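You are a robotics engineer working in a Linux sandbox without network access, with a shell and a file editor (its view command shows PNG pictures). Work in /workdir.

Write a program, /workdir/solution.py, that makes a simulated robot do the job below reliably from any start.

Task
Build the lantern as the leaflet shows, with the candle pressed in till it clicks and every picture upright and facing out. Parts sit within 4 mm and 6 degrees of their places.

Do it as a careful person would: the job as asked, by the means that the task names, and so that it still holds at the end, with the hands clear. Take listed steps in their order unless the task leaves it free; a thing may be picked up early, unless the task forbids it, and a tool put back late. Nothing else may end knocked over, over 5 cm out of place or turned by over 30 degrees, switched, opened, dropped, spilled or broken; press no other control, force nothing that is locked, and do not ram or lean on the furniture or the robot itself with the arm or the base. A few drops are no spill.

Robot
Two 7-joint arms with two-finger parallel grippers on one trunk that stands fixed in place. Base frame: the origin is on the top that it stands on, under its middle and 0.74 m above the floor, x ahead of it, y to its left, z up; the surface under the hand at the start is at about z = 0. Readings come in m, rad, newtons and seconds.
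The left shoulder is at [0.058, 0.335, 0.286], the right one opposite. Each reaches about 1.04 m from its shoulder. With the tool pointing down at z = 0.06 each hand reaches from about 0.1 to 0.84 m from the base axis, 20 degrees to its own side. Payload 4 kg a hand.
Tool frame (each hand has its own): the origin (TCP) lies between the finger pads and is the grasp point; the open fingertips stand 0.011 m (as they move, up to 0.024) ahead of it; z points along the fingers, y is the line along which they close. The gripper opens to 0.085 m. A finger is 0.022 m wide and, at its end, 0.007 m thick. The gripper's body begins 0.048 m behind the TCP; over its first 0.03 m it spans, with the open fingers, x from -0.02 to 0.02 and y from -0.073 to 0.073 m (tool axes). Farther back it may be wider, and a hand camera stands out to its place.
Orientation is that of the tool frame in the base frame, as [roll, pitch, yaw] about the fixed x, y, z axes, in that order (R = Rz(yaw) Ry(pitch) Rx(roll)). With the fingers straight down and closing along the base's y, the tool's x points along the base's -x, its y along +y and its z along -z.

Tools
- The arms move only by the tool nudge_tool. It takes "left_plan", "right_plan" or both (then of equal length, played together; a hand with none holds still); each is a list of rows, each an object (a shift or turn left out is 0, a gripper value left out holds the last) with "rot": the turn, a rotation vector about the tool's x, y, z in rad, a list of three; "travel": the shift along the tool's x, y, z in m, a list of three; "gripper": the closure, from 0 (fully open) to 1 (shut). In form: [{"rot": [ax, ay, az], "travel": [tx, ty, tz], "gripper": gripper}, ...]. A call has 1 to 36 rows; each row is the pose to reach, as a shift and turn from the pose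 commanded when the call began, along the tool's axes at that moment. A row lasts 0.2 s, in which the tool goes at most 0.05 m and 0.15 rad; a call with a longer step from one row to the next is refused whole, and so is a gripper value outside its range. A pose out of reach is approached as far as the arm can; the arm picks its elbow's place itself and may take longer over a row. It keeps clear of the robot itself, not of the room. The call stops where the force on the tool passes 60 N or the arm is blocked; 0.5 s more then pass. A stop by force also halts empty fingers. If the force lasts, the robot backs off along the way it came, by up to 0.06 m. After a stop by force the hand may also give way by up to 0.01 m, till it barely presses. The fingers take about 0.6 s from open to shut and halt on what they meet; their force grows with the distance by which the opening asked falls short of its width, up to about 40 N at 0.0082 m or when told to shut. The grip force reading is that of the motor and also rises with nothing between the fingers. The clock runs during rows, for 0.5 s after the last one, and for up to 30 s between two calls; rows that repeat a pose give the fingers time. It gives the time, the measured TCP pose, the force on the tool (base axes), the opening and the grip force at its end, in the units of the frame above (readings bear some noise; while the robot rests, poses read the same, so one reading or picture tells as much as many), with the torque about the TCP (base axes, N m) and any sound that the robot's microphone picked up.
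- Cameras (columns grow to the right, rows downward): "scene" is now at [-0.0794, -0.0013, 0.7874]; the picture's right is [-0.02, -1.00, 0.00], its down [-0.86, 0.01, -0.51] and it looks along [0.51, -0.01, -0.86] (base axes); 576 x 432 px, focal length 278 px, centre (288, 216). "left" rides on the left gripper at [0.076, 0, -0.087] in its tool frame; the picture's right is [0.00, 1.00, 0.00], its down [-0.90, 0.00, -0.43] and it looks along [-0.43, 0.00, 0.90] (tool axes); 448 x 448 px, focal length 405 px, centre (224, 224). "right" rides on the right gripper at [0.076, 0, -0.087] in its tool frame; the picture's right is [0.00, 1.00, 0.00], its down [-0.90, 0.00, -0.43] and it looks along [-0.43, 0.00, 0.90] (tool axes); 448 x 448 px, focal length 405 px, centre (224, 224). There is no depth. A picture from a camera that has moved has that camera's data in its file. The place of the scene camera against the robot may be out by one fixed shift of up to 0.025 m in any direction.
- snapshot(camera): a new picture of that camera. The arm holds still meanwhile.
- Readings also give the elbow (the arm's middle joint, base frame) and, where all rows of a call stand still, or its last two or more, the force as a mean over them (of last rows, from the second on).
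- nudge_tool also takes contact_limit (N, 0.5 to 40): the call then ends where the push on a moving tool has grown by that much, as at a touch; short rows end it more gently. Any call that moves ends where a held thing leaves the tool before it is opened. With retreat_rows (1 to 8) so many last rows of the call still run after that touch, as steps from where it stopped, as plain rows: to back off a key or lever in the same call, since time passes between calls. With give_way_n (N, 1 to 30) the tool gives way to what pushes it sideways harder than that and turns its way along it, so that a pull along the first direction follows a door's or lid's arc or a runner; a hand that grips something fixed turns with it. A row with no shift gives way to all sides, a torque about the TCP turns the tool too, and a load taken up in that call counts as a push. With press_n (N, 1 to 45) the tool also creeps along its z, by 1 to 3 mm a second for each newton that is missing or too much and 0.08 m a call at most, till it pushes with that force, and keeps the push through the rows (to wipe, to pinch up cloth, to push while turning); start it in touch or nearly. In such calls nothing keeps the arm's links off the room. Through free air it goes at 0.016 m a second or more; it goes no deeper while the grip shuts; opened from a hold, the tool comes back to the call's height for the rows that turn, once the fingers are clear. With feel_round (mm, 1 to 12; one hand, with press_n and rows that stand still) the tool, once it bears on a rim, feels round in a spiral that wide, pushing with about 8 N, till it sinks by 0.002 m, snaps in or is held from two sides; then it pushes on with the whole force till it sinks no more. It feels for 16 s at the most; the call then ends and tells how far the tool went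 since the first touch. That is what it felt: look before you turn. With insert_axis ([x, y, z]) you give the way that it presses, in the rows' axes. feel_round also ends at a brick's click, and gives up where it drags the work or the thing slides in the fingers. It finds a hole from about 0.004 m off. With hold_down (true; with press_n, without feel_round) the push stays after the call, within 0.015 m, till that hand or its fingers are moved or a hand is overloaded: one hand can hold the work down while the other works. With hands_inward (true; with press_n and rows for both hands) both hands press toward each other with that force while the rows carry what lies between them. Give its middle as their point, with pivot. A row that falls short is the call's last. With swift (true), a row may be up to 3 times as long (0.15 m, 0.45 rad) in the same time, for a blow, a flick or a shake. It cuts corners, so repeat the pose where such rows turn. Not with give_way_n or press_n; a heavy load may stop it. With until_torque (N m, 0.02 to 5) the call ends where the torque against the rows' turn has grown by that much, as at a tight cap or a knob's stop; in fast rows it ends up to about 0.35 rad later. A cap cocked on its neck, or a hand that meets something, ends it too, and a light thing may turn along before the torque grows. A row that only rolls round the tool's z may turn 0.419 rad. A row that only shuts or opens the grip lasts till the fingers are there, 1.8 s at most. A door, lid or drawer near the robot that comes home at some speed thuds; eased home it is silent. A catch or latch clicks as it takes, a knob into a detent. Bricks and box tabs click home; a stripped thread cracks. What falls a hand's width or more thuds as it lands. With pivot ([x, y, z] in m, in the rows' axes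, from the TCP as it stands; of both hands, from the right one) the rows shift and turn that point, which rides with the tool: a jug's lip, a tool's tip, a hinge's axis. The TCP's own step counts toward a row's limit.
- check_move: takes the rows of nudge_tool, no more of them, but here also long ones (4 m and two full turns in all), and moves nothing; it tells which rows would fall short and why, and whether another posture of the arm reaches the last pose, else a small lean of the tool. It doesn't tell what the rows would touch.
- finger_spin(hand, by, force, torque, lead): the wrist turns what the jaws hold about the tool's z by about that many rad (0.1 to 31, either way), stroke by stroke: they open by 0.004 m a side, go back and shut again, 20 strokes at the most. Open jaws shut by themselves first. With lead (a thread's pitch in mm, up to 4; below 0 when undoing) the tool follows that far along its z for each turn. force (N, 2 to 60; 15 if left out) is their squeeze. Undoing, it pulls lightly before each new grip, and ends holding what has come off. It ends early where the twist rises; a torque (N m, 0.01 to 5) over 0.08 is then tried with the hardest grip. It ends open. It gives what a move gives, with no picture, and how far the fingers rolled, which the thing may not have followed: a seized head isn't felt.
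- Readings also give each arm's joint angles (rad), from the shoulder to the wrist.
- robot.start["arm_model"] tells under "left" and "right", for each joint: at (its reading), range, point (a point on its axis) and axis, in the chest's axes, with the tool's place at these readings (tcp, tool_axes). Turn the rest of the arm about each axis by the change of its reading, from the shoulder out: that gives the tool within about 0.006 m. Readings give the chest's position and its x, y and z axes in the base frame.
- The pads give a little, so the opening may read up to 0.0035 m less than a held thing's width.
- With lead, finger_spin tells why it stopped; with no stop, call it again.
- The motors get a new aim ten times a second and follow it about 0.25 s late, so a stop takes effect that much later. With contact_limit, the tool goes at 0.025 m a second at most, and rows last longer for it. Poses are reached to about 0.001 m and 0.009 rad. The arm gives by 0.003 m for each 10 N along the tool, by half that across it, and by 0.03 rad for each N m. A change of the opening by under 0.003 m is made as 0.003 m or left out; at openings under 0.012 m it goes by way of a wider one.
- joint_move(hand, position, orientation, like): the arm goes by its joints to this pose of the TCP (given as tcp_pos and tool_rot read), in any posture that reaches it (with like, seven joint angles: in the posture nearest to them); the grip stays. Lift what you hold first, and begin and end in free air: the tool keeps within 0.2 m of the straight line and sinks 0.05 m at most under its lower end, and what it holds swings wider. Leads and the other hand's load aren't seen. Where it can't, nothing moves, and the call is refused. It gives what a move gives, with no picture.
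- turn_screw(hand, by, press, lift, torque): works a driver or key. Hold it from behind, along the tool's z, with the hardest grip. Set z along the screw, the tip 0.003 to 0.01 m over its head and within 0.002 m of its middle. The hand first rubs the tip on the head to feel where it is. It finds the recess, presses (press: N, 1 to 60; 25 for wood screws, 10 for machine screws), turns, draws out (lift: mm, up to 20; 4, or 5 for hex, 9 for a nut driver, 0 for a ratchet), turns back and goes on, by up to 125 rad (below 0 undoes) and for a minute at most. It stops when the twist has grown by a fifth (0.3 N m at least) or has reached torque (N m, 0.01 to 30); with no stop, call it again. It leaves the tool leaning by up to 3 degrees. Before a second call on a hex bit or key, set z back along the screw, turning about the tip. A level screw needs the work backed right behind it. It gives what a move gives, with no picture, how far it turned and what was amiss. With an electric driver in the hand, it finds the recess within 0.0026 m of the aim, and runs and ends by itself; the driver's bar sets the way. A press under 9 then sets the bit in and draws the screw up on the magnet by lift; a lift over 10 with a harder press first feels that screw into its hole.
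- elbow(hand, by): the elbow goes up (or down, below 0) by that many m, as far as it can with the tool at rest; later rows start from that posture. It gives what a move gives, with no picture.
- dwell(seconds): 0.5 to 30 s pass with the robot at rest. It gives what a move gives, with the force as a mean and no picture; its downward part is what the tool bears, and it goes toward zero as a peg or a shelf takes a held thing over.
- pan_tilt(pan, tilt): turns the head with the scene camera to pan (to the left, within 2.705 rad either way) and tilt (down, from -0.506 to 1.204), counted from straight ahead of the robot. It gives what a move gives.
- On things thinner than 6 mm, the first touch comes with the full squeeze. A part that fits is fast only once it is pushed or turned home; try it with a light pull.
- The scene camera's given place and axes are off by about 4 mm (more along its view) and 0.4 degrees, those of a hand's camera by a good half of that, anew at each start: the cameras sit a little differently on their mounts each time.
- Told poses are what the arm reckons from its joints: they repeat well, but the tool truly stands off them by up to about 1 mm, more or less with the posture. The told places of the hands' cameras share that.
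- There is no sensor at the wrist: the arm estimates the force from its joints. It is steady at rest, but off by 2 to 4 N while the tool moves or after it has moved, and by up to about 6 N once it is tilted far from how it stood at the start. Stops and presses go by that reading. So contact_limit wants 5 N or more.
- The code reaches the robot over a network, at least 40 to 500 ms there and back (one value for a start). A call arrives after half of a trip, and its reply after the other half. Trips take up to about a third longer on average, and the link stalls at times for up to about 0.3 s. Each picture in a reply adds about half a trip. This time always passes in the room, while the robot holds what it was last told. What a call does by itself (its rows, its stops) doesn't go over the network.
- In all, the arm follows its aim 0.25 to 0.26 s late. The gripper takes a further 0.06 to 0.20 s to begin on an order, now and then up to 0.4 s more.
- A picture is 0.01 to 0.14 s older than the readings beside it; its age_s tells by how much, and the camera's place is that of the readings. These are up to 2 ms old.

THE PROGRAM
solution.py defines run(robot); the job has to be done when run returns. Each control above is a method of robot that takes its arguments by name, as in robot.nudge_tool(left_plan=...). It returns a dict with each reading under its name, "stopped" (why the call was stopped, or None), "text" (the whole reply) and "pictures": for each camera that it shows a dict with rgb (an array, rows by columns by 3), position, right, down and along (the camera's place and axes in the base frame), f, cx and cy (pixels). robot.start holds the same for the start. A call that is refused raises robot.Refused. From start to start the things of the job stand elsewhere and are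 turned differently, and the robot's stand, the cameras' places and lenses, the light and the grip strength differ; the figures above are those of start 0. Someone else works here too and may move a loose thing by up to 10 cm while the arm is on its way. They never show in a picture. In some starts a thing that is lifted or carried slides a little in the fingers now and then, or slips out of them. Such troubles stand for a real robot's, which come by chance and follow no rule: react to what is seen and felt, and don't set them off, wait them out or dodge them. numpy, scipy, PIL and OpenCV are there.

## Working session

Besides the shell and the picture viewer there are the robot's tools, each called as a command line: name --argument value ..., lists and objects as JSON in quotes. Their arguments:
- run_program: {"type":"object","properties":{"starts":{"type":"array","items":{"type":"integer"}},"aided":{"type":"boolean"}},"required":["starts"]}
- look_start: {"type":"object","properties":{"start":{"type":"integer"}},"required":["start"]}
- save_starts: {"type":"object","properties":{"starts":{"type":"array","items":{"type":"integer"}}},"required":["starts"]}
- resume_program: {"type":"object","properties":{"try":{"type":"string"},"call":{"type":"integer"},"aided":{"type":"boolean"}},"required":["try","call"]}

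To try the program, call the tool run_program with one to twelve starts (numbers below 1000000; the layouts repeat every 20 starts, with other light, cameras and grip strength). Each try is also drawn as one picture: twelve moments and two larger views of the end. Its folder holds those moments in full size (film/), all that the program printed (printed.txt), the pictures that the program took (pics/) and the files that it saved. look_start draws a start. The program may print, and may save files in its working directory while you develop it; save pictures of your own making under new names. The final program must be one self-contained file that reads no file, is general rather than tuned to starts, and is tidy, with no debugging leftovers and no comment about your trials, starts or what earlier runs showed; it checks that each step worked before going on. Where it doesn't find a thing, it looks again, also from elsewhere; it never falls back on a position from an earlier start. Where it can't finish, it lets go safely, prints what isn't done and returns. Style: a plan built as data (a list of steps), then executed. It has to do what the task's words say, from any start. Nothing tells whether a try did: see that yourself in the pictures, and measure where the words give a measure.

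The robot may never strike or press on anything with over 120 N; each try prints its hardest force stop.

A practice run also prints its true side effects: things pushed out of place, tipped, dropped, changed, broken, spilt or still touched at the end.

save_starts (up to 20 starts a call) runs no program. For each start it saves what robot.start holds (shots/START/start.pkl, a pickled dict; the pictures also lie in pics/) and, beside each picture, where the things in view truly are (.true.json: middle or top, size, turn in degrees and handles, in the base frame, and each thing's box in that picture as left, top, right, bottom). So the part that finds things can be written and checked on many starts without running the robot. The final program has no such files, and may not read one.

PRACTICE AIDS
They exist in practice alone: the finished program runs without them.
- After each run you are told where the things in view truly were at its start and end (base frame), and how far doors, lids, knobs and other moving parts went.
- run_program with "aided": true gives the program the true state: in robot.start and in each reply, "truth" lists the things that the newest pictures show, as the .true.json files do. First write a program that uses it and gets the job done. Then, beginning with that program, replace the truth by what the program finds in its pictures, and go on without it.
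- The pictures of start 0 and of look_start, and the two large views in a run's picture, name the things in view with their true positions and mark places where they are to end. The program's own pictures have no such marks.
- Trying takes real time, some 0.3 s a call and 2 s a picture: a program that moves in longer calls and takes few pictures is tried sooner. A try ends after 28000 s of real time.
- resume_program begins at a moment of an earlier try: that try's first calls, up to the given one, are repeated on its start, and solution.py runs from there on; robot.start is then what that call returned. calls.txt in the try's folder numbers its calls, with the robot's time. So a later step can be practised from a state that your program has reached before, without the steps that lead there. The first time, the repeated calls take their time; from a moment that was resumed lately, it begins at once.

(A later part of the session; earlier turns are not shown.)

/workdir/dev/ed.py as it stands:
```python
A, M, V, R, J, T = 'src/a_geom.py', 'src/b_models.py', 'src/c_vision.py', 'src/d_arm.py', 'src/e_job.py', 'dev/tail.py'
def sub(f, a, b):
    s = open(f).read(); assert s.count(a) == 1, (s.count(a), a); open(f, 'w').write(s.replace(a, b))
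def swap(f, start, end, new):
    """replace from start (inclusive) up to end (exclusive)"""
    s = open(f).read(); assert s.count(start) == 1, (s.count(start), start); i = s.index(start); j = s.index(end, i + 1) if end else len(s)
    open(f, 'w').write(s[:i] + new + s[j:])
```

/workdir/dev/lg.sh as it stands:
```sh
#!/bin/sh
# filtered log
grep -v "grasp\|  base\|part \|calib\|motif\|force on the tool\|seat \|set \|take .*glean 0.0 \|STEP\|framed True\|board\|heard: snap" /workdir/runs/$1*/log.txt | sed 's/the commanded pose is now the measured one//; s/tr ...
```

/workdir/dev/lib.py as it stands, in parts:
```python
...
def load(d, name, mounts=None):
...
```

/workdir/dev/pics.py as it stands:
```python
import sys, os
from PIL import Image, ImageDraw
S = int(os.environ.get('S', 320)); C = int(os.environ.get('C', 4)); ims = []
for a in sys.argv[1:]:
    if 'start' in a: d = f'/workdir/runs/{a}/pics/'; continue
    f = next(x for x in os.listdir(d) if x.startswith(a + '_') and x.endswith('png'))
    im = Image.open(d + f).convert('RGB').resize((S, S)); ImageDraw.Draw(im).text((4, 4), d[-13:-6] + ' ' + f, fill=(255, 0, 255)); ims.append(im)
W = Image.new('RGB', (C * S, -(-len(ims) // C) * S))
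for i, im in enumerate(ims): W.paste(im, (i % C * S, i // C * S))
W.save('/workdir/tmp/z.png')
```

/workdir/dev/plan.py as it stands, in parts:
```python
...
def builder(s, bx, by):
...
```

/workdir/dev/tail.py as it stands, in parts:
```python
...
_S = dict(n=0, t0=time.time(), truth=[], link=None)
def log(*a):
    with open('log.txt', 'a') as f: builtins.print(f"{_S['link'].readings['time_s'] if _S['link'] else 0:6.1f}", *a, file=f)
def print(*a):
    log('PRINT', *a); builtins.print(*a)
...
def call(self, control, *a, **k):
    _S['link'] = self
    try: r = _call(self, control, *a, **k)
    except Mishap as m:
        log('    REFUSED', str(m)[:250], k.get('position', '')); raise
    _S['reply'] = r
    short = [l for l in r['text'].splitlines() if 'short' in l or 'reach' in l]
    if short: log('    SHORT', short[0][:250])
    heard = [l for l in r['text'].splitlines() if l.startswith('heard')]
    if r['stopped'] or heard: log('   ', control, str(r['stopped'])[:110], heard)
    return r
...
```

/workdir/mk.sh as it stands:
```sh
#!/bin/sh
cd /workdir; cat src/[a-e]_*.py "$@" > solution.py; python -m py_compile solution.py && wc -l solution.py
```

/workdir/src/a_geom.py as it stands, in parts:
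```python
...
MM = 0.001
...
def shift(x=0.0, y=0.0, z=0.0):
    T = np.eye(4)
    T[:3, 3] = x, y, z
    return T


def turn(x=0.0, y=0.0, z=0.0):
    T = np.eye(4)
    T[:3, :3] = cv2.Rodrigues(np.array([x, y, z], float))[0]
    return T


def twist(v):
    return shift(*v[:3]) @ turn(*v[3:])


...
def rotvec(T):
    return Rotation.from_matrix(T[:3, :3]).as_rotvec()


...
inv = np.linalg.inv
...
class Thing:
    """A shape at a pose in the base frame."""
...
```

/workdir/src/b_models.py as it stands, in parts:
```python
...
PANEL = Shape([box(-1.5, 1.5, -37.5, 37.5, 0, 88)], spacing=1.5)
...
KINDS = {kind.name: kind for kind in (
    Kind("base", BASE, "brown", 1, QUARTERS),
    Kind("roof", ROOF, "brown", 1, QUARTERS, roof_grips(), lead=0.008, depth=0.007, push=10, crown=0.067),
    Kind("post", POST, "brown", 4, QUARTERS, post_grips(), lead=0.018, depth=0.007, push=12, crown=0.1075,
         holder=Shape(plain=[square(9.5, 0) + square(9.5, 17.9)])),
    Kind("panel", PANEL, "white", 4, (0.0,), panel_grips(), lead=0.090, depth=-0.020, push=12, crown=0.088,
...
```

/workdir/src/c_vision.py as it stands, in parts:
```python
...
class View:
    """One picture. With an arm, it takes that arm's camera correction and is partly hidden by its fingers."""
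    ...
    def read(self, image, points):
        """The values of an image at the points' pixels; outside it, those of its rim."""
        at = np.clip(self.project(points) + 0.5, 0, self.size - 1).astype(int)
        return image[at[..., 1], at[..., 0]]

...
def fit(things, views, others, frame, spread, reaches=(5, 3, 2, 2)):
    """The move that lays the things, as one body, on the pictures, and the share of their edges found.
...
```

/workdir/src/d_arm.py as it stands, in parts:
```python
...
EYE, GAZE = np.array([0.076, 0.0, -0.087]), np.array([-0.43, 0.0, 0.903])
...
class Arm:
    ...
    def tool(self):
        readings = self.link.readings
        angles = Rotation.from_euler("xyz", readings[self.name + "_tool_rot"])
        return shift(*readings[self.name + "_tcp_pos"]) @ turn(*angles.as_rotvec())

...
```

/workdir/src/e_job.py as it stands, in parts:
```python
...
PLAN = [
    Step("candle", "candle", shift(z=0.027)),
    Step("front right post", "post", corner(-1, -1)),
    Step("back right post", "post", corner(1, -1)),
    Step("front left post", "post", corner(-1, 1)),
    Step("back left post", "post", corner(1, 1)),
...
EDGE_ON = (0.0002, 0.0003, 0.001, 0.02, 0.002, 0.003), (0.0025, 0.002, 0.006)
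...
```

View /workdir/tmp/z.png

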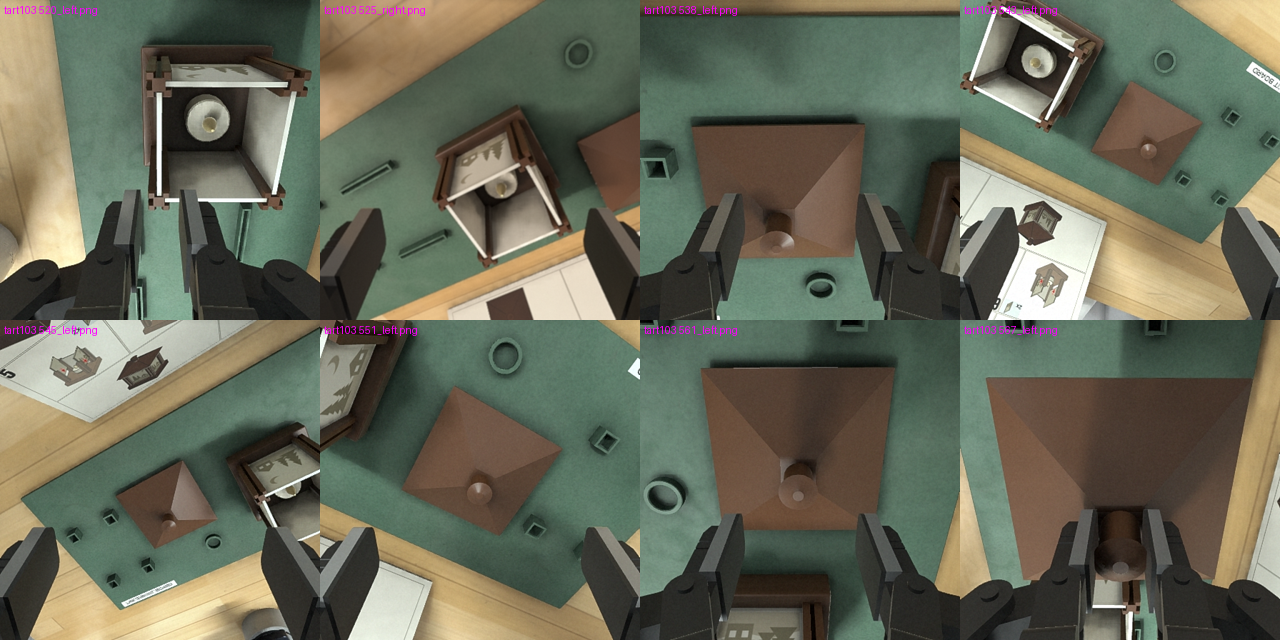

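```bash
cd /workdir; python dev/pics.py 029_start100 254 258 265 272 279 281 283 290 296 298 300 314 341 351 370 376; cp tmp/z.png tmp/z1.png; python dev/pics.py 029_start102 367 373 379 381 383 386 392 398 405 417 431 438 449 472 478 480
```

```text
(no output)
```

View /workdir/tmp/z1.png

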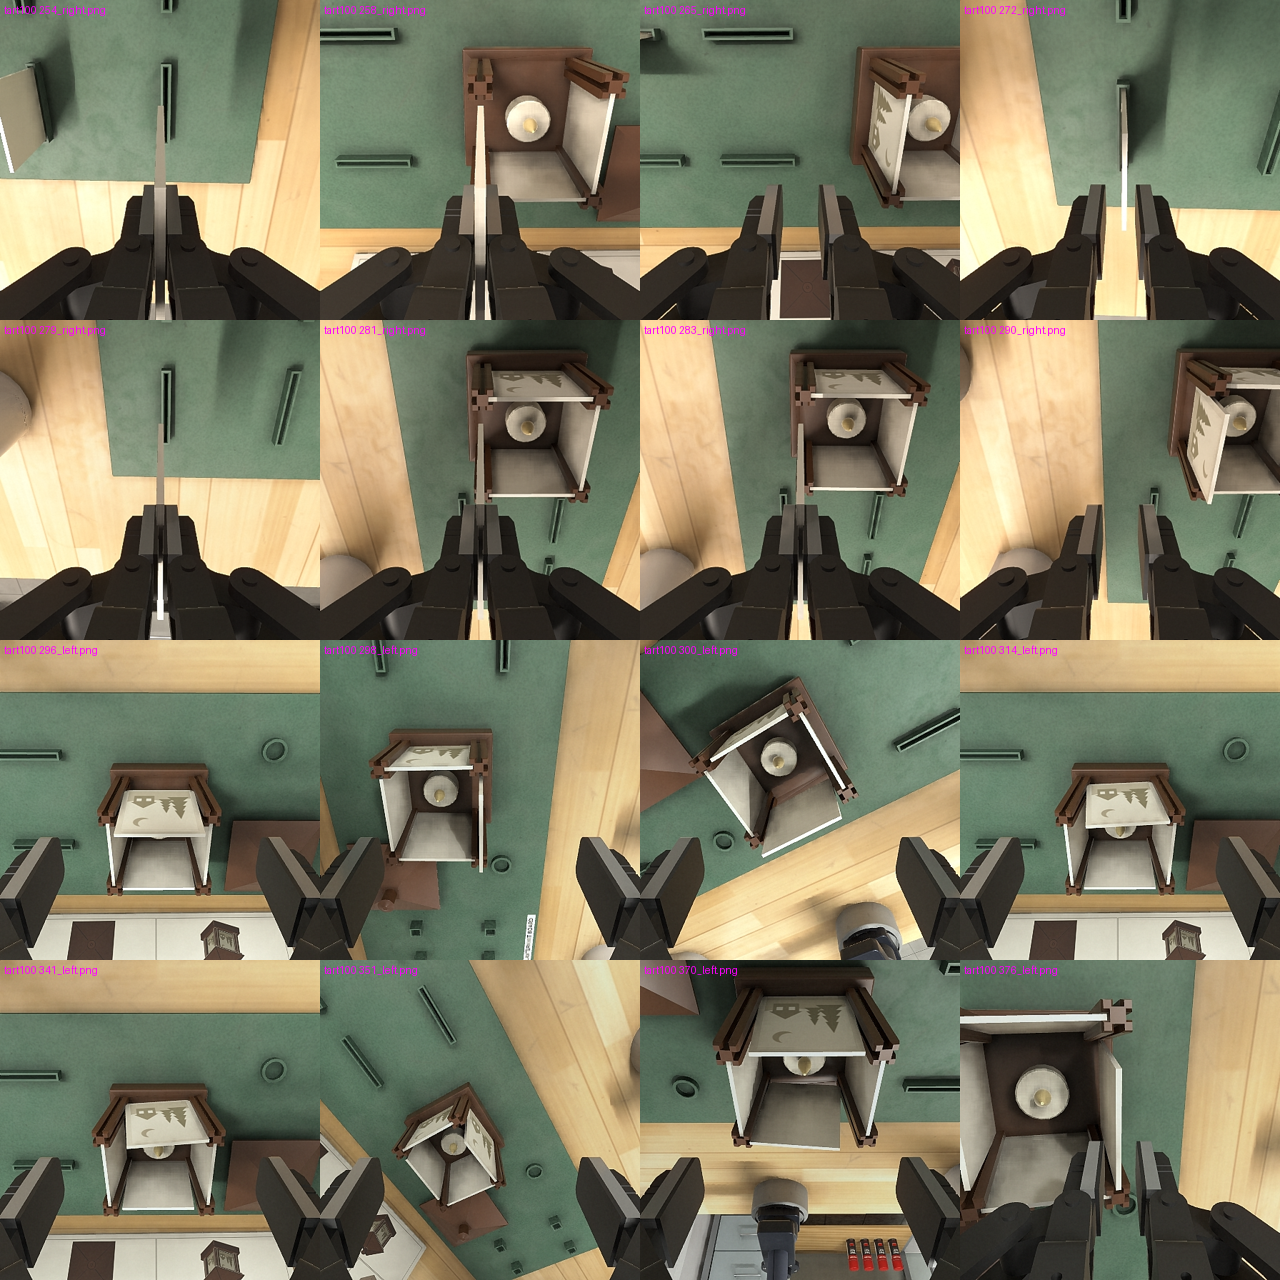

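View /workdir/tmp/z.png

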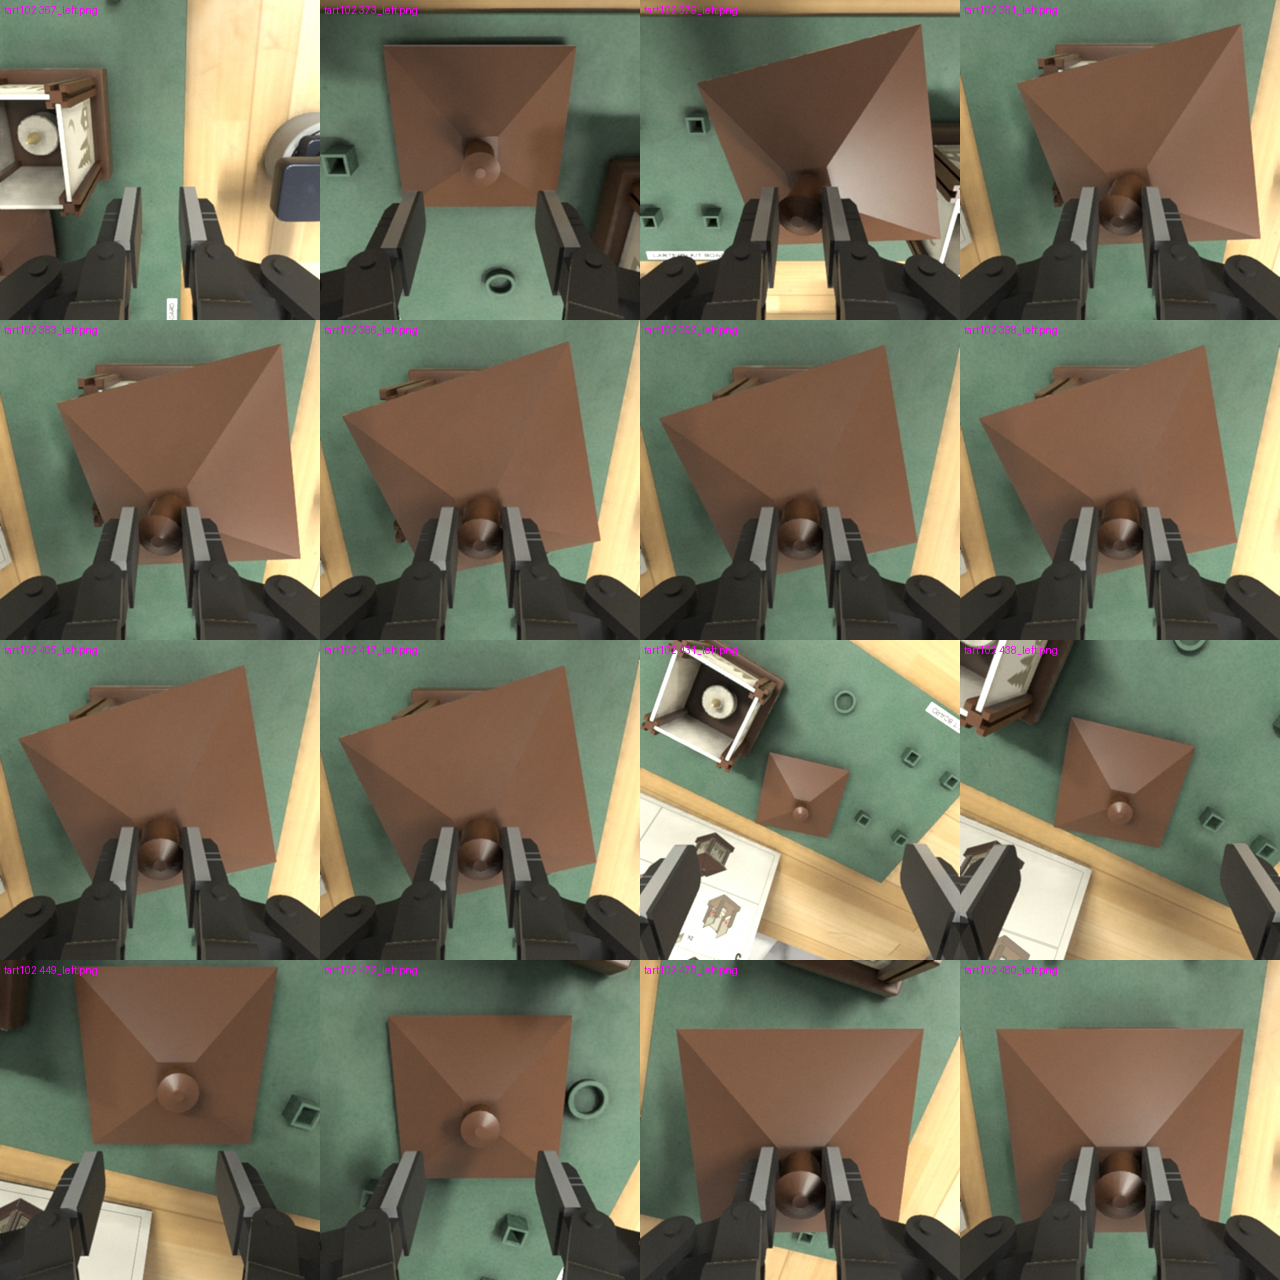

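```bash
cd /workdir; python - <<'E'
import sys; sys.path.insert(0,'dev')
from ed import *
sub(T, "    heard = [l for l in r['text'].splitlines() if l.startswith('heard')]\n", """    for l in r['text'].splitlines():
        if 'leant' in l or ('hardest press' in l and l != _S.get('hard')):
            log('    LEANT', control, l, r.get('left_joint angles'), r.get('left_tcp_pos'), r.get('right_tcp_pos'))
            if 'hardest' in l: _S['hard'] = l; builtins.print('LEANT', l)
    heard = [l for l in r['text'].splitlines() if l.startswith('heard')]
""")
E
./mk.sh dev/tail.py
```

```text
1681 solution.py
```

run_program --starts '[100,102]' --aided true

```text
start 100: the program ran to its end; ended at 589 s after 279 calls; force stops 0; side effects: none; picture: runs/032_start100/film.png
truly, at the start (base frame, m): grooved post middle [0.275, 0.225, 0.062], turned -90.0 degrees; grooved post middle [0.275, 0.3, 0.062], turned -90.0 degrees; grooved post middle [0.395, 0.225, 0.062], turned -90.0 degrees; grooved post middle [0.395, 0.3, 0.062], turned -90.0 degrees; picture panel middle [0.266, -0.2, 0.052], turned -90.0 degrees; picture panel middle [0.267, -0.325, 0.052], turned -90.0 degrees; picture panel middle [0.396, -0.2, 0.052], turned -90.0 degrees; picture panel middle [0.397, -0.325, 0.052], turned -90.0 degrees; lantern roof middle [0.415, 0.12, 0.042], turned -90.0 degrees; electric candle middle [0.26, 0.1, 0.035], turned -90.0 degrees; lantern base middle [0.335, -0.04, 0.025], turned -90.0 degrees; lantern leaflet middle [0.633, -0.043, 0.133], turned -89.0 degrees; lantern kit board middle [0.345, -0.04, 0.013], turned -90.0 degrees
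truly, at the end (base frame, m): grooved post middle [0.293, 0.002, 0.07], turned -180.0 degrees; grooved post middle [0.293, -0.082, 0.07], turned -90.0 degrees; picture panel middle [0.293, -0.039, 0.078], turned -90.0 degrees; lantern roof middle [0.334, -0.04, 0.15], turned 180.0 degrees; lantern base middle [0.335, -0.04, 0.025], turned -90.0 degrees; lantern kit board middle [0.345, -0.04, 0.013], turned -90.0 degrees; lantern leaflet middle [0.633, -0.043, 0.133], turned -89.0 degrees
The lantern is built.

start 102: the program ran to its end; ended at 734 s after 327 calls; force stops 0; side effects: none; picture: runs/032_start102/film.png
truly, at the start (base frame, m): grooved post middle [0.225, 0.225, 0.062], turned -90.0 degrees; grooved post middle [0.225, 0.3, 0.062], turned -90.0 degrees; grooved post middle [0.345, 0.225, 0.062], turned -90.0 degrees; grooved post middle [0.345, 0.3, 0.062], turned -90.0 degrees; picture panel middle [0.216, -0.2, 0.052], turned -90.0 degrees; picture panel middle [0.217, -0.325, 0.052], turned -90.0 degrees; picture panel middle [0.346, -0.2, 0.052], turned -90.0 degrees; picture panel middle [0.347, -0.325, 0.052], turned -90.0 degrees; lantern roof middle [0.365, 0.12, 0.042], turned -90.0 degrees; electric candle middle [0.21, 0.1, 0.035], turned -90.0 degrees; lantern base middle [0.285, -0.04, 0.025], turned -90.0 degrees; lantern leaflet middle [0.583, -0.06, 0.133], turned -88.0 degrees; lantern kit board middle [0.295, -0.04, 0.013], turned -90.0 degrees
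truly, at the end (base frame, m): grooved post middle [0.243, -0.082, 0.07], turned -90.0 degrees; grooved post middle [0.243, 0.002, 0.07], turned -180.0 degrees; picture panel middle [0.243, -0.04, 0.078], turned -90.0 degrees; lantern roof middle [0.286, -0.04, 0.15], turned -180.0 degrees; lantern base middle [0.285, -0.04, 0.025], turned -90.0 degrees; lantern kit board middle [0.295, -0.04, 0.013], turned -90.0 degrees; lantern leaflet middle [0.583, -0.06, 0.133], turned -88.0 degrees
The lantern is built.
```

```bash
cd /workdir; grep -c LEANT runs/032*/log.txt; sh dev/lg.sh 032 | tail -20; grep "grasp" runs/032_start100/log.txt | tail -18 | cut -c1-170; cat runs/029_start100/pics/279_right.json; cat > solution.py <<'E'
def run(robot):
    print(robot.start["right_tcp_pos"], robot.start["right_tool_rot"], robot.start["right_grip_width"])
    r = robot.snapshot(camera="right")
    print([(o["centre"], o["tilt"], o["yaw"]) for o in r["truth"] if "panel" in o["name"]])
    print(r["truth"][0])
    robot.pan_tilt(pan=-0.1, tilt=0.95)
    robot.snapshot(camera="scene")
E
```

```text
runs/032_start100/log.txt:0
runs/032_start102/log.txt:0
/workdir/runs/032_start100/log.txt: 286.4 take post left 032 0.87 head -3.14 lean 0.12 glean 0.12 w 0.016 36.2 [274.7 300.5 8.2] r[ 0.001 0.001 -3.139] | t-e [ 0.3 -0.4 0.1] tilt 0 yaw -90.0
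/workdir/runs/032_start100/log.txt: 471.6 choose right cost 2.0 [ 0. -16.4 93.9] r[-2.16 -2.16 -0.13] w 0.003 15
/workdir/runs/032_start100/log.txt: 511.5 take panel right 057 0.79 head 1.57 lean 0.12 glean 0.12 w 0.0029 32.2 [ 265.4 -325.5 8. ] r[0.047 0.003 3.14 ] | t-e [0.3 0.4 0. ] tilt 2 yaw -90.0
/workdir/runs/032_start100/log.txt: 585.2 PRINT The lantern is built.
/workdir/runs/032_start100/log.txt: 589.3 real 652
/workdir/runs/032_start102/log.txt: 351.8 take post left 040 0.81 head -3.13 lean 0.12 glean 0.12 w 0.0158 35.5 [224.5 225. 7.5] r[ 0.003 0.003 -3.138] | t-e [0.6 0.1 0.8] tilt 0 yaw -90.0
/workdir/runs/032_start102/log.txt: 436.7 take post left 050 0.84 head -3.14 lean 0.25 glean 0.25 w 0.0158 35.5 [224.3 300. 7.5] r[-0. -0.002 1.576] | t-e [0.8 0.1 0.8] tilt 0 yaw -90.0
/workdir/runs/032_start102/log.txt: 673.2 take panel left 075 0.64 head 1.57 lean 0.12 glean 0.12 w 0.0026 30.9 [ 215.4 -325.9 8.4] r[-0.056 -0. -3.137] | t-e [ 0. 0.9 -0.3] tilt 2 yaw -90.0
/workdir/runs/032_start102/log.txt: 729.8 PRINT The lantern is built.
/workdir/runs/032_start102/log.txt: 734.2 real 814
 325.0    grasp 038 0.75 foot [ 0.9 -0.3 94.6] d [ 0.3 -0.3  1. ] [-2.   4.6 -1.9] | true-est [-0.3 -0.8  0.3] tilt 0 yaw -90.0
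 329.2    grasp 039 0.79 foot [ 0.7  0.2 93.8] d [-0.2  0.5 -0.8] [-4.   1.8 -1.9] | true-est [ 0.1  0.2 -0.3] tilt 0 yaw -180.0
 331.2    grasp 040 0.77 foot [ 1.5  0.1 93.4] d [ 0.8 -0.1 -0.3] [ 1.5  5.  -0.7] | true-est [ 0.4 -0.4  0.6] tilt 1 yaw -180.0
 364.9    grasp 043 0.91 foot [ 0.5  0.  62.1] d [0. 0. 0.] [ 0. -0.  0.] | true-est [ 0.2 -0.7 -0.2] tilt 2 yaw -90.0
 372.0    grasp 044 0.67 foot [ 0.5  0.  62.1] d [0. 0. 0.] [ 0. -0.  0.] | true-est [-0.8 -0.3 -0.7] tilt 0 yaw 90.0
 374.0    grasp 045 0.87 foot [ 0.5  0.  62.1] d [0. 0. 0.] [ 0. -0.  0.] | true-est [ 0.2 -0.   0.4] tilt 0 yaw 90.0
 411.4    grasp 048 0.86 foot [-0.7  0.  61.7] d [0. 0. 0.] [-0. -0. -0.] | true-est [-0.   0.7 -0.6] tilt 2 yaw -90.0
 415.5    grasp 049 0.87 foot [-0.7  0.  61.7] d [0. 0. 0.] [-0. -0. -0.] | true-est [-0.  -0.4  0.3] tilt 0 yaw -180.0
 417.3    grasp 050 0.88 foot [-0.7  0.  61.7] d [0. 0. 0.] [-0. -0. -0.] | true-est [0.2 0.1 0.1] tilt 0 yaw -180.0
 453.0    grasp 053 0.86 foot [-0.   0.  61.3] d [0. 0. 0.] [-0.  0. -0.] | true-est [-0.3 -0.3 -0.6] tilt 2 yaw -90.0
 457.2    grasp 054 0.82 foot [-0.   0.  61.3] d [0. 0. 0.] [-0.  0. -0.] | true-est [-0.2 -0.7 -0.7] tilt 0 yaw 0.0
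 459.1    grasp 055 0.82 foot [-0.   0.  61.3] d [0. 0. 0.] [-0.  0. -0.] | true-est [-0.6 -0.2 -0.8] tilt 0 yaw 0.0
 514.8    grasp 058 0.72 foot [ 4.9 -0.  95. ] d [0. 0. 0.] [-0. -0.  0.] | true-est [0.2 0.6 0.9] tilt 2 yaw -90.0
 518.4    grasp 059 0.6 foot [ 4.9 -0.  95. ] d [0. 0. 0.] [-0. -0.  0.] | true-est [-0.7  0.3  0.6] tilt 0 yaw -90.0
 520.2    grasp 060 0.61 foot [ 4.9 -0.  95. ] d [0. 0. 0.] [-0. -0.  0.] | true-est [-0.8 -0.3  0.6] tilt 0 yaw -90.0
 569.2    grasp 063 0.94 foot [ 0.3  0.2 65.5] d [0.2 0.2 0.3] [-4.4 -1.2 -3.9] | true-est [0.1 0.4 0.3] tilt 0 yaw -90.0
 573.3    grasp 064 0.92 foot [-0.   0.3 65.1] d [-0.3  0.  -0.3] [-3.2  2.5 -1. ] | true-est [-0.1  0.1 -0.4] tilt 0 yaw -180.0
 575.1    grasp 065 0.93 foot [ 0.   0.5 65.1] d [ 0.   0.2 -0. ] [-1.6 -0.9  0.9] | true-est [-0.3  0.7 -0.5] tilt 0 yaw 180.0
{"position": [0.27, -0.2232, 0.3231], "right": [0.9993, -0.0015, -0.037], "down": [0.0184, -0.845, 0.5345], "along": [-0.0321, -0.5348, -0.8444], "f": 405.4, "cx": 224.0, "cy": 224.0, "age_s": 0.019}
```

resume_program --try "029_start100" --call 248 --aided true

```text
start 100: the program ran to its end; ended at 514 s after 3 calls; force stops 0; side effects: lantern panel2 is still touched; picture: runs/033_start100/film.png
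truly, at the start (base frame, m): grooved post middle [0.275, 0.225, 0.062], turned -90.0 degrees; grooved post middle [0.275, 0.3, 0.062], turned -90.0 degrees; grooved post middle [0.395, 0.225, 0.062], turned -90.0 degrees; grooved post middle [0.395, 0.3, 0.062], turned -90.0 degrees; picture panel middle [0.266, -0.2, 0.052], turned -90.0 degrees; picture panel middle [0.267, -0.325, 0.052], turned -90.0 degrees; picture panel middle [0.396, -0.2, 0.052], turned -90.0 degrees; picture panel middle [0.397, -0.325, 0.052], turned -90.0 degrees; lantern roof middle [0.415, 0.12, 0.042], turned -90.0 degrees; electric candle middle [0.26, 0.1, 0.035], turned -90.0 degrees; lantern base middle [0.335, -0.04, 0.025], turned -90.0 degrees; lantern leaflet middle [0.633, -0.043, 0.133], turned -89.0 degrees; lantern kit board middle [0.345, -0.04, 0.013], turned -90.0 degrees
truly, at the end (base frame, m): grooved post middle [0.377, -0.082, 0.07], turned 90.0 degrees; grooved post middle [0.293, 0.002, 0.07], turned -180.0 degrees; grooved post middle [0.293, -0.082, 0.07], turned -90.0 degrees; grooved post middle [0.377, 0.002, 0.07], turned -180.0 degrees; picture panel middle [0.334, 0.002, 0.078], turned 180.0 degrees; picture panel middle [0.29, -0.04, 0.207], turned -90.0 degrees; picture panel middle [0.377, -0.04, 0.078], turned 90.0 degrees; picture panel middle [0.335, -0.082, 0.078], turned 0.0 degrees; lantern roof middle [0.415, 0.12, 0.042], turned -90.0 degrees; electric candle middle [0.335, -0.04, 0.061], turned -45.0 degrees; lantern base middle [0.335, -0.04, 0.025], turned -90.0 degrees; lantern kit board middle [0.345, -0.04, 0.013], turned -90.0 degrees; lantern leaflet middle [0.633, -0.043, 0.133], turned -89.0 degrees
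[0.2906, -0.0227, 0.2571] [-3.133, 0.119, 1.576] 0.0029
[([0.334, 0.002, 0.078], 0, 180.0), ([0.29, -0.04, 0.207], 0, -90.0), ([0.377, -0.04, 0.078], 0, 90.0), ([0.335, -0.082, 0.078], 0, 0.0)]
{'name': 'grooved post', 'centre': [0.377, -0.082, 0.07], 'size': [0.016, 0.016, 0.108], 'yaw': 90.0, 'tilt': 0, 'foot_top_z': [0.016, 0.124]}
```

```bash
cd /workdir; cp tmp/solution_029.py solution.py; cat dev/situ.py | head -40; grep "calib\|board" runs/032_start100/log.txt runs/032_start102/log.txt | cut -c1-200; cat dev/show2.py
```

```text
import re, sys
exec(open('/workdir/dev/plan.py').read().split("if __name__")[0])
def situation(run, n):
    d = f'/workdir/runs/{run}'; L = open(d + '/log.txt').read()
    r = pickle.load(open(f'{d}/v_{n}.pkl', 'rb'))
    s = int(run.split('start')[1]) % 20
    b = Builder(NS(start=pickle.load(open(f'/workdir/shots/{s}/start.pkl', 'rb'))))
    m = re.findall(r'board \[(.*?)\] r\[(.*?)\]', L)[-1]
    P = lambda a, c: shift(*np.array(a.split(), float) * MM) @ turn(*np.array(c.split(), float))
    b.board = Thing(BOARD, P(*m)); b.P = P
    for k, T in r['things']:
        if k == 'base': b.base = Thing(BASE, T, 'brown')
        elif k != 'fix':
            K = KINDS[k]
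            if norm((T - b.base.pose)[:2, 3]) < 0.07 and T[2, 2] > 0.999: b.built.append(Thing(K.shape, T, K.colour))
            else: b.loose.append(Part(K.shape, T, K.colour, K))
    ref = builder(s, *b.board.pose[:2, 3]); b.fixtures = ref.fixtures
    return b, L
def show(c, part):
    if not c: return 'NONE'
    T = part.pose @ c.grip.pose
    return f"{c.arm.name} {'PASS' if c.seat is None else 'direct'} lean {lean(T):.2f} head {heading(T):.1f} glean {lean(c.grip.pose):.2f} w {c.grip.width} cost {c.grip.cost:.2f} at {np.round(c.grip.pose[:3,3]*1000)}"
if __name__ == '__main__':
  for run in sys.argv[1:]:
    L = open(f'/workdir/runs/{run}/log.txt').read(); last = None
    for kind, n, a, c, ori in re.findall(r'found (\w+) (\d+) \S+ \[(.*?)\] r\[(.*?)\] up .*? (True|False)', L):
        b, _ = situation(run, n); K = KINDS[kind]
        part = Part(K.shape, b.P(a, c), K.colour, K, oriented=ori == 'True')
        if last is not None and norm(last - part.middle) < 0.008: continue
        last = part.middle
        b.loose.append(part)
        step = next((s for s in PLAN if s.kind == kind and not any(norm((t.pose - b.base.pose @ s.seat)[:3, 3]) < 0.005 for t in b.built)))
        t = time.time(); ch = b.choose(part, step)
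        print(run, n, kind, np.round(part.middle * 1000), 'up', np.round(part.pose[:3, 2], 2), ori, step.name, '->', show(ch, part), round(time.time() - t, 1), flush=True)
runs/032_start100/log.txt:  72.7 calib right [-0.2  0.5 -5.9] r[-0.    -0.003  0.003] base [334.1 -39.7   8. ] r[ 0.     0.    -0.002] | true-est [ 0.9 -0.3  0. ] tilt 0 yaw -90.0
runs/032_start100/log.txt: 123.8 calib left [-0.9  2.4 -4.4] r[ 0.003  0.004 -0.002] base [334.8 -39.8   8. ] r[0.    0.    0.003] 
runs/032_start100/log.txt: 123.8 board [343.8 -40.   -1.4] r[-0.    -0.001 -0.001]
runs/032_start102/log.txt: 106.6 calib right [0.  1.4 2.3] r[-0.002  0.003  0.002] base [285.2 -38.6   8. ] r[ 0.  0. -0.] | true-est [-0.2 -1.4  0. ] tilt 0 yaw -90.0
runs/032_start102/log.txt: 157.8 calib left [-0.1 -0.9  1.2] r[-0.004 -0.001  0.002] base [285.2 -40.2   8. ] r[0.    0.    0.003] 
runs/032_start102/log.txt: 273.0 board [295.  -39.3  -2. ] r[ 0.    -0.001  0.   ]
import sys
exec(open('/workdir/dev/lib.py').read())
S = int(os.environ.get('S', 400)); over = int(os.environ.get('O', 0)); cols = int(os.environ.get('C', 4))
ims = []
for a in sys.argv[1:]:
    if 'start' in a: d = '/workdir/runs/' + a; continue
    v = load(d, a.zfill(3))
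    things = [Thing(KINDS[k].shape, T) for k, T in v.reply.get('things', []) if k in KINDS] if over else []
    ims.append(draw(v, things, None, S, d[-10:] + ' ' + a + ' ' + v.cam + ' ' + v.reply['why']))
sheet(ims, cols)
```

```bash
cd /workdir; cat > dev/gr.py <<'E'
import json
from PIL import Image
exec(open('/workdir/dev/situ.py').read().split("if __name__ == '__main__':\n  for run")[0])
CAM = np.eye(4); CAM[:3, :3] = np.array([[0, 1, 0], [-0.903, 0, -0.43], [-0.43, 0, 0.903]]).T; CAM = shift(*EYE) @ turn(*rotvec(CAM))
def tidy_view(run, n, mount, opening):
    f = glob.glob(f'/workdir/runs/{run}/pics/{n}_*.png')[0]
    p = json.load(open(f[:-3] + 'json')); p['rgb'] = np.array(Image.open(f).convert('RGB'))
    told = shift(*p['position']) @ turn(*rotvec(np.array([p[k] for k in ('right', 'down', 'along')]).T))
    v = View(p, NS(tool=told @ inv(CAM), opening=opening, mount=mount)); v.rgb = p['rgb']; return v
def lantern(b, n):
    return [Thing(KINDS[s.kind].shape, b.base.pose @ s.seat, KINDS[s.kind].colour) for s in PLAN[:n]]
E
cat > tmp/g1.py <<'E'
exec(open('/workdir/dev/gr.py').read())
b = builder(0, .345, -.04); others = [b.base, *lantern(b, 8), *b.fixtures, b.loose[0]]
mount = twist([-0.0002, 0.0005, -0.0059, 0, -0.003, 0.003])
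r = pickle.load(open('/workdir/runs/032_start100/v_058.pkl', 'rb'))
grasp0 = inv(r['tool']) @ [T for k, T in r['things'] if k == 'panel' and T[2, 3] > 0.05][0]
for n in ('279', '281', '283'):
    v = tidy_view('029_start100', n, mount, 0.0029); tool = v.arm.tool
    print(n, tool[:3, 3])
    for slide in np.array([0, 3, 6, 9, 12, 16, 20, 24, -3, -6, -10]) * MM:
        guess = Thing(PANEL, shift(z=-slide) @ tool @ grasp0)
        move, share = fit([guess], [v], others, tool, EDGE_ON[0], (5, 3, 2))
        g = inv(tool) @ move @ guess.pose
        print('  ', round(slide * 1000), round(share, 2), np.round((g - grasp0)[:3, 3] * 1000, 1), np.round(rotvec(g @ inv(grasp0)) * 1000))
E
python tmp/g1.py
```

```text
279 [ 0.267 -0.309  0.246]
   0 0.52 [-0.   0.2  0.4] [-6. -0. -3.]
   3 0.55 [0.4 0.1 3.2] [-5. -0. -3.]
   6 0.54 [ 0.7 -0.   6.1] [-3. -0. -3.]
   9 0.51 [ 1.1 -0.3  9.2] [ 0.  0. -3.]
   12 0.51 [ 1.5 -1.2 12.1] [11.  0. -3.]
   16 0.53 [ 1.9 -1.9 15.7] [19.  0. -3.]
   20 0.55 [ 2.4 -2.2 20.1] [24.  0. -3.]
   24 0.55 [ 2.9 -2.4 23.8] [26.  0. -3.]
   -3 0.48 [-0.4  0.  -3. ] [-7. -0.  1.]
   -6 0.5 [-0.7 -0.  -4.8] [-7. -0.  3.]
   -10 0.48 [ -1.2  -0.1 -10.1] [-6. -0.  1.]
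281 [ 0.291 -0.023  0.246]
   0 0.44 [-0.   0.2  0.4] [-7. -0. -1.]
   3 0.45 [0.3 0.3 3.2] [-7. -0. -1.]
   6 0.44 [ 0.7 -1.   6.3] [ 8. -0. -1.]
   9 0.44 [ 1.1 -1.1  8.9] [10. -0. -1.]
   12 0.44 [ 1.4 -1.2 11.8] [11. -0. -0.]
   16 0.47 [ 2.  -1.3 16. ] [12.  0.  1.]
   20 0.48 [ 2.4 -1.1 20. ] [10. -0. -1.]
   24 0.52 [ 2.9 -0.8 24.1] [ 8.  0. -2.]
   -3 0.46 [-0.5  0.2 -2.9] [-6. -0. -3.]
   -6 0.45 [-0.8  0.2 -5.1] [-8. -0.  0.]
   -10 0.46 [-1.2 -0.  -9.2] [-6.  0. -0.]
283 [ 0.29  -0.023  0.257]
   0 0.46 [ 0.  -0.4  0.7] [ 1.  0. -1.]
   3 0.48 [ 0.4 -0.4  3.4] [ 2.  0. -2.]
   6 0.48 [ 0.7 -0.8  6.3] [ 6. -0. -1.]
   9 0.49 [ 1.  -1.9  8.7] [19. -0. -1.]
   12 0.5 [ 1.4 -2.3 12. ] [23. -0. -1.]
   16 0.54 [ 2.  -2.4 16.1] [24.  0. -1.]
   20 0.52 [ 2.4 -2.3 20.4] [24.  0. -3.]
   24 0.53 [ 2.8 -2.2 23.8] [23.  0. -3.]
   -3 0.45 [-0.5  1.  -2.9] [-16.  -0.   1.]
   -6 0.47 [-0.7  1.1 -5.1] [-18.   0.   1.]
   -10 0.49 [-1.2  0.9 -9.6] [-17.  -0.   0.]
```

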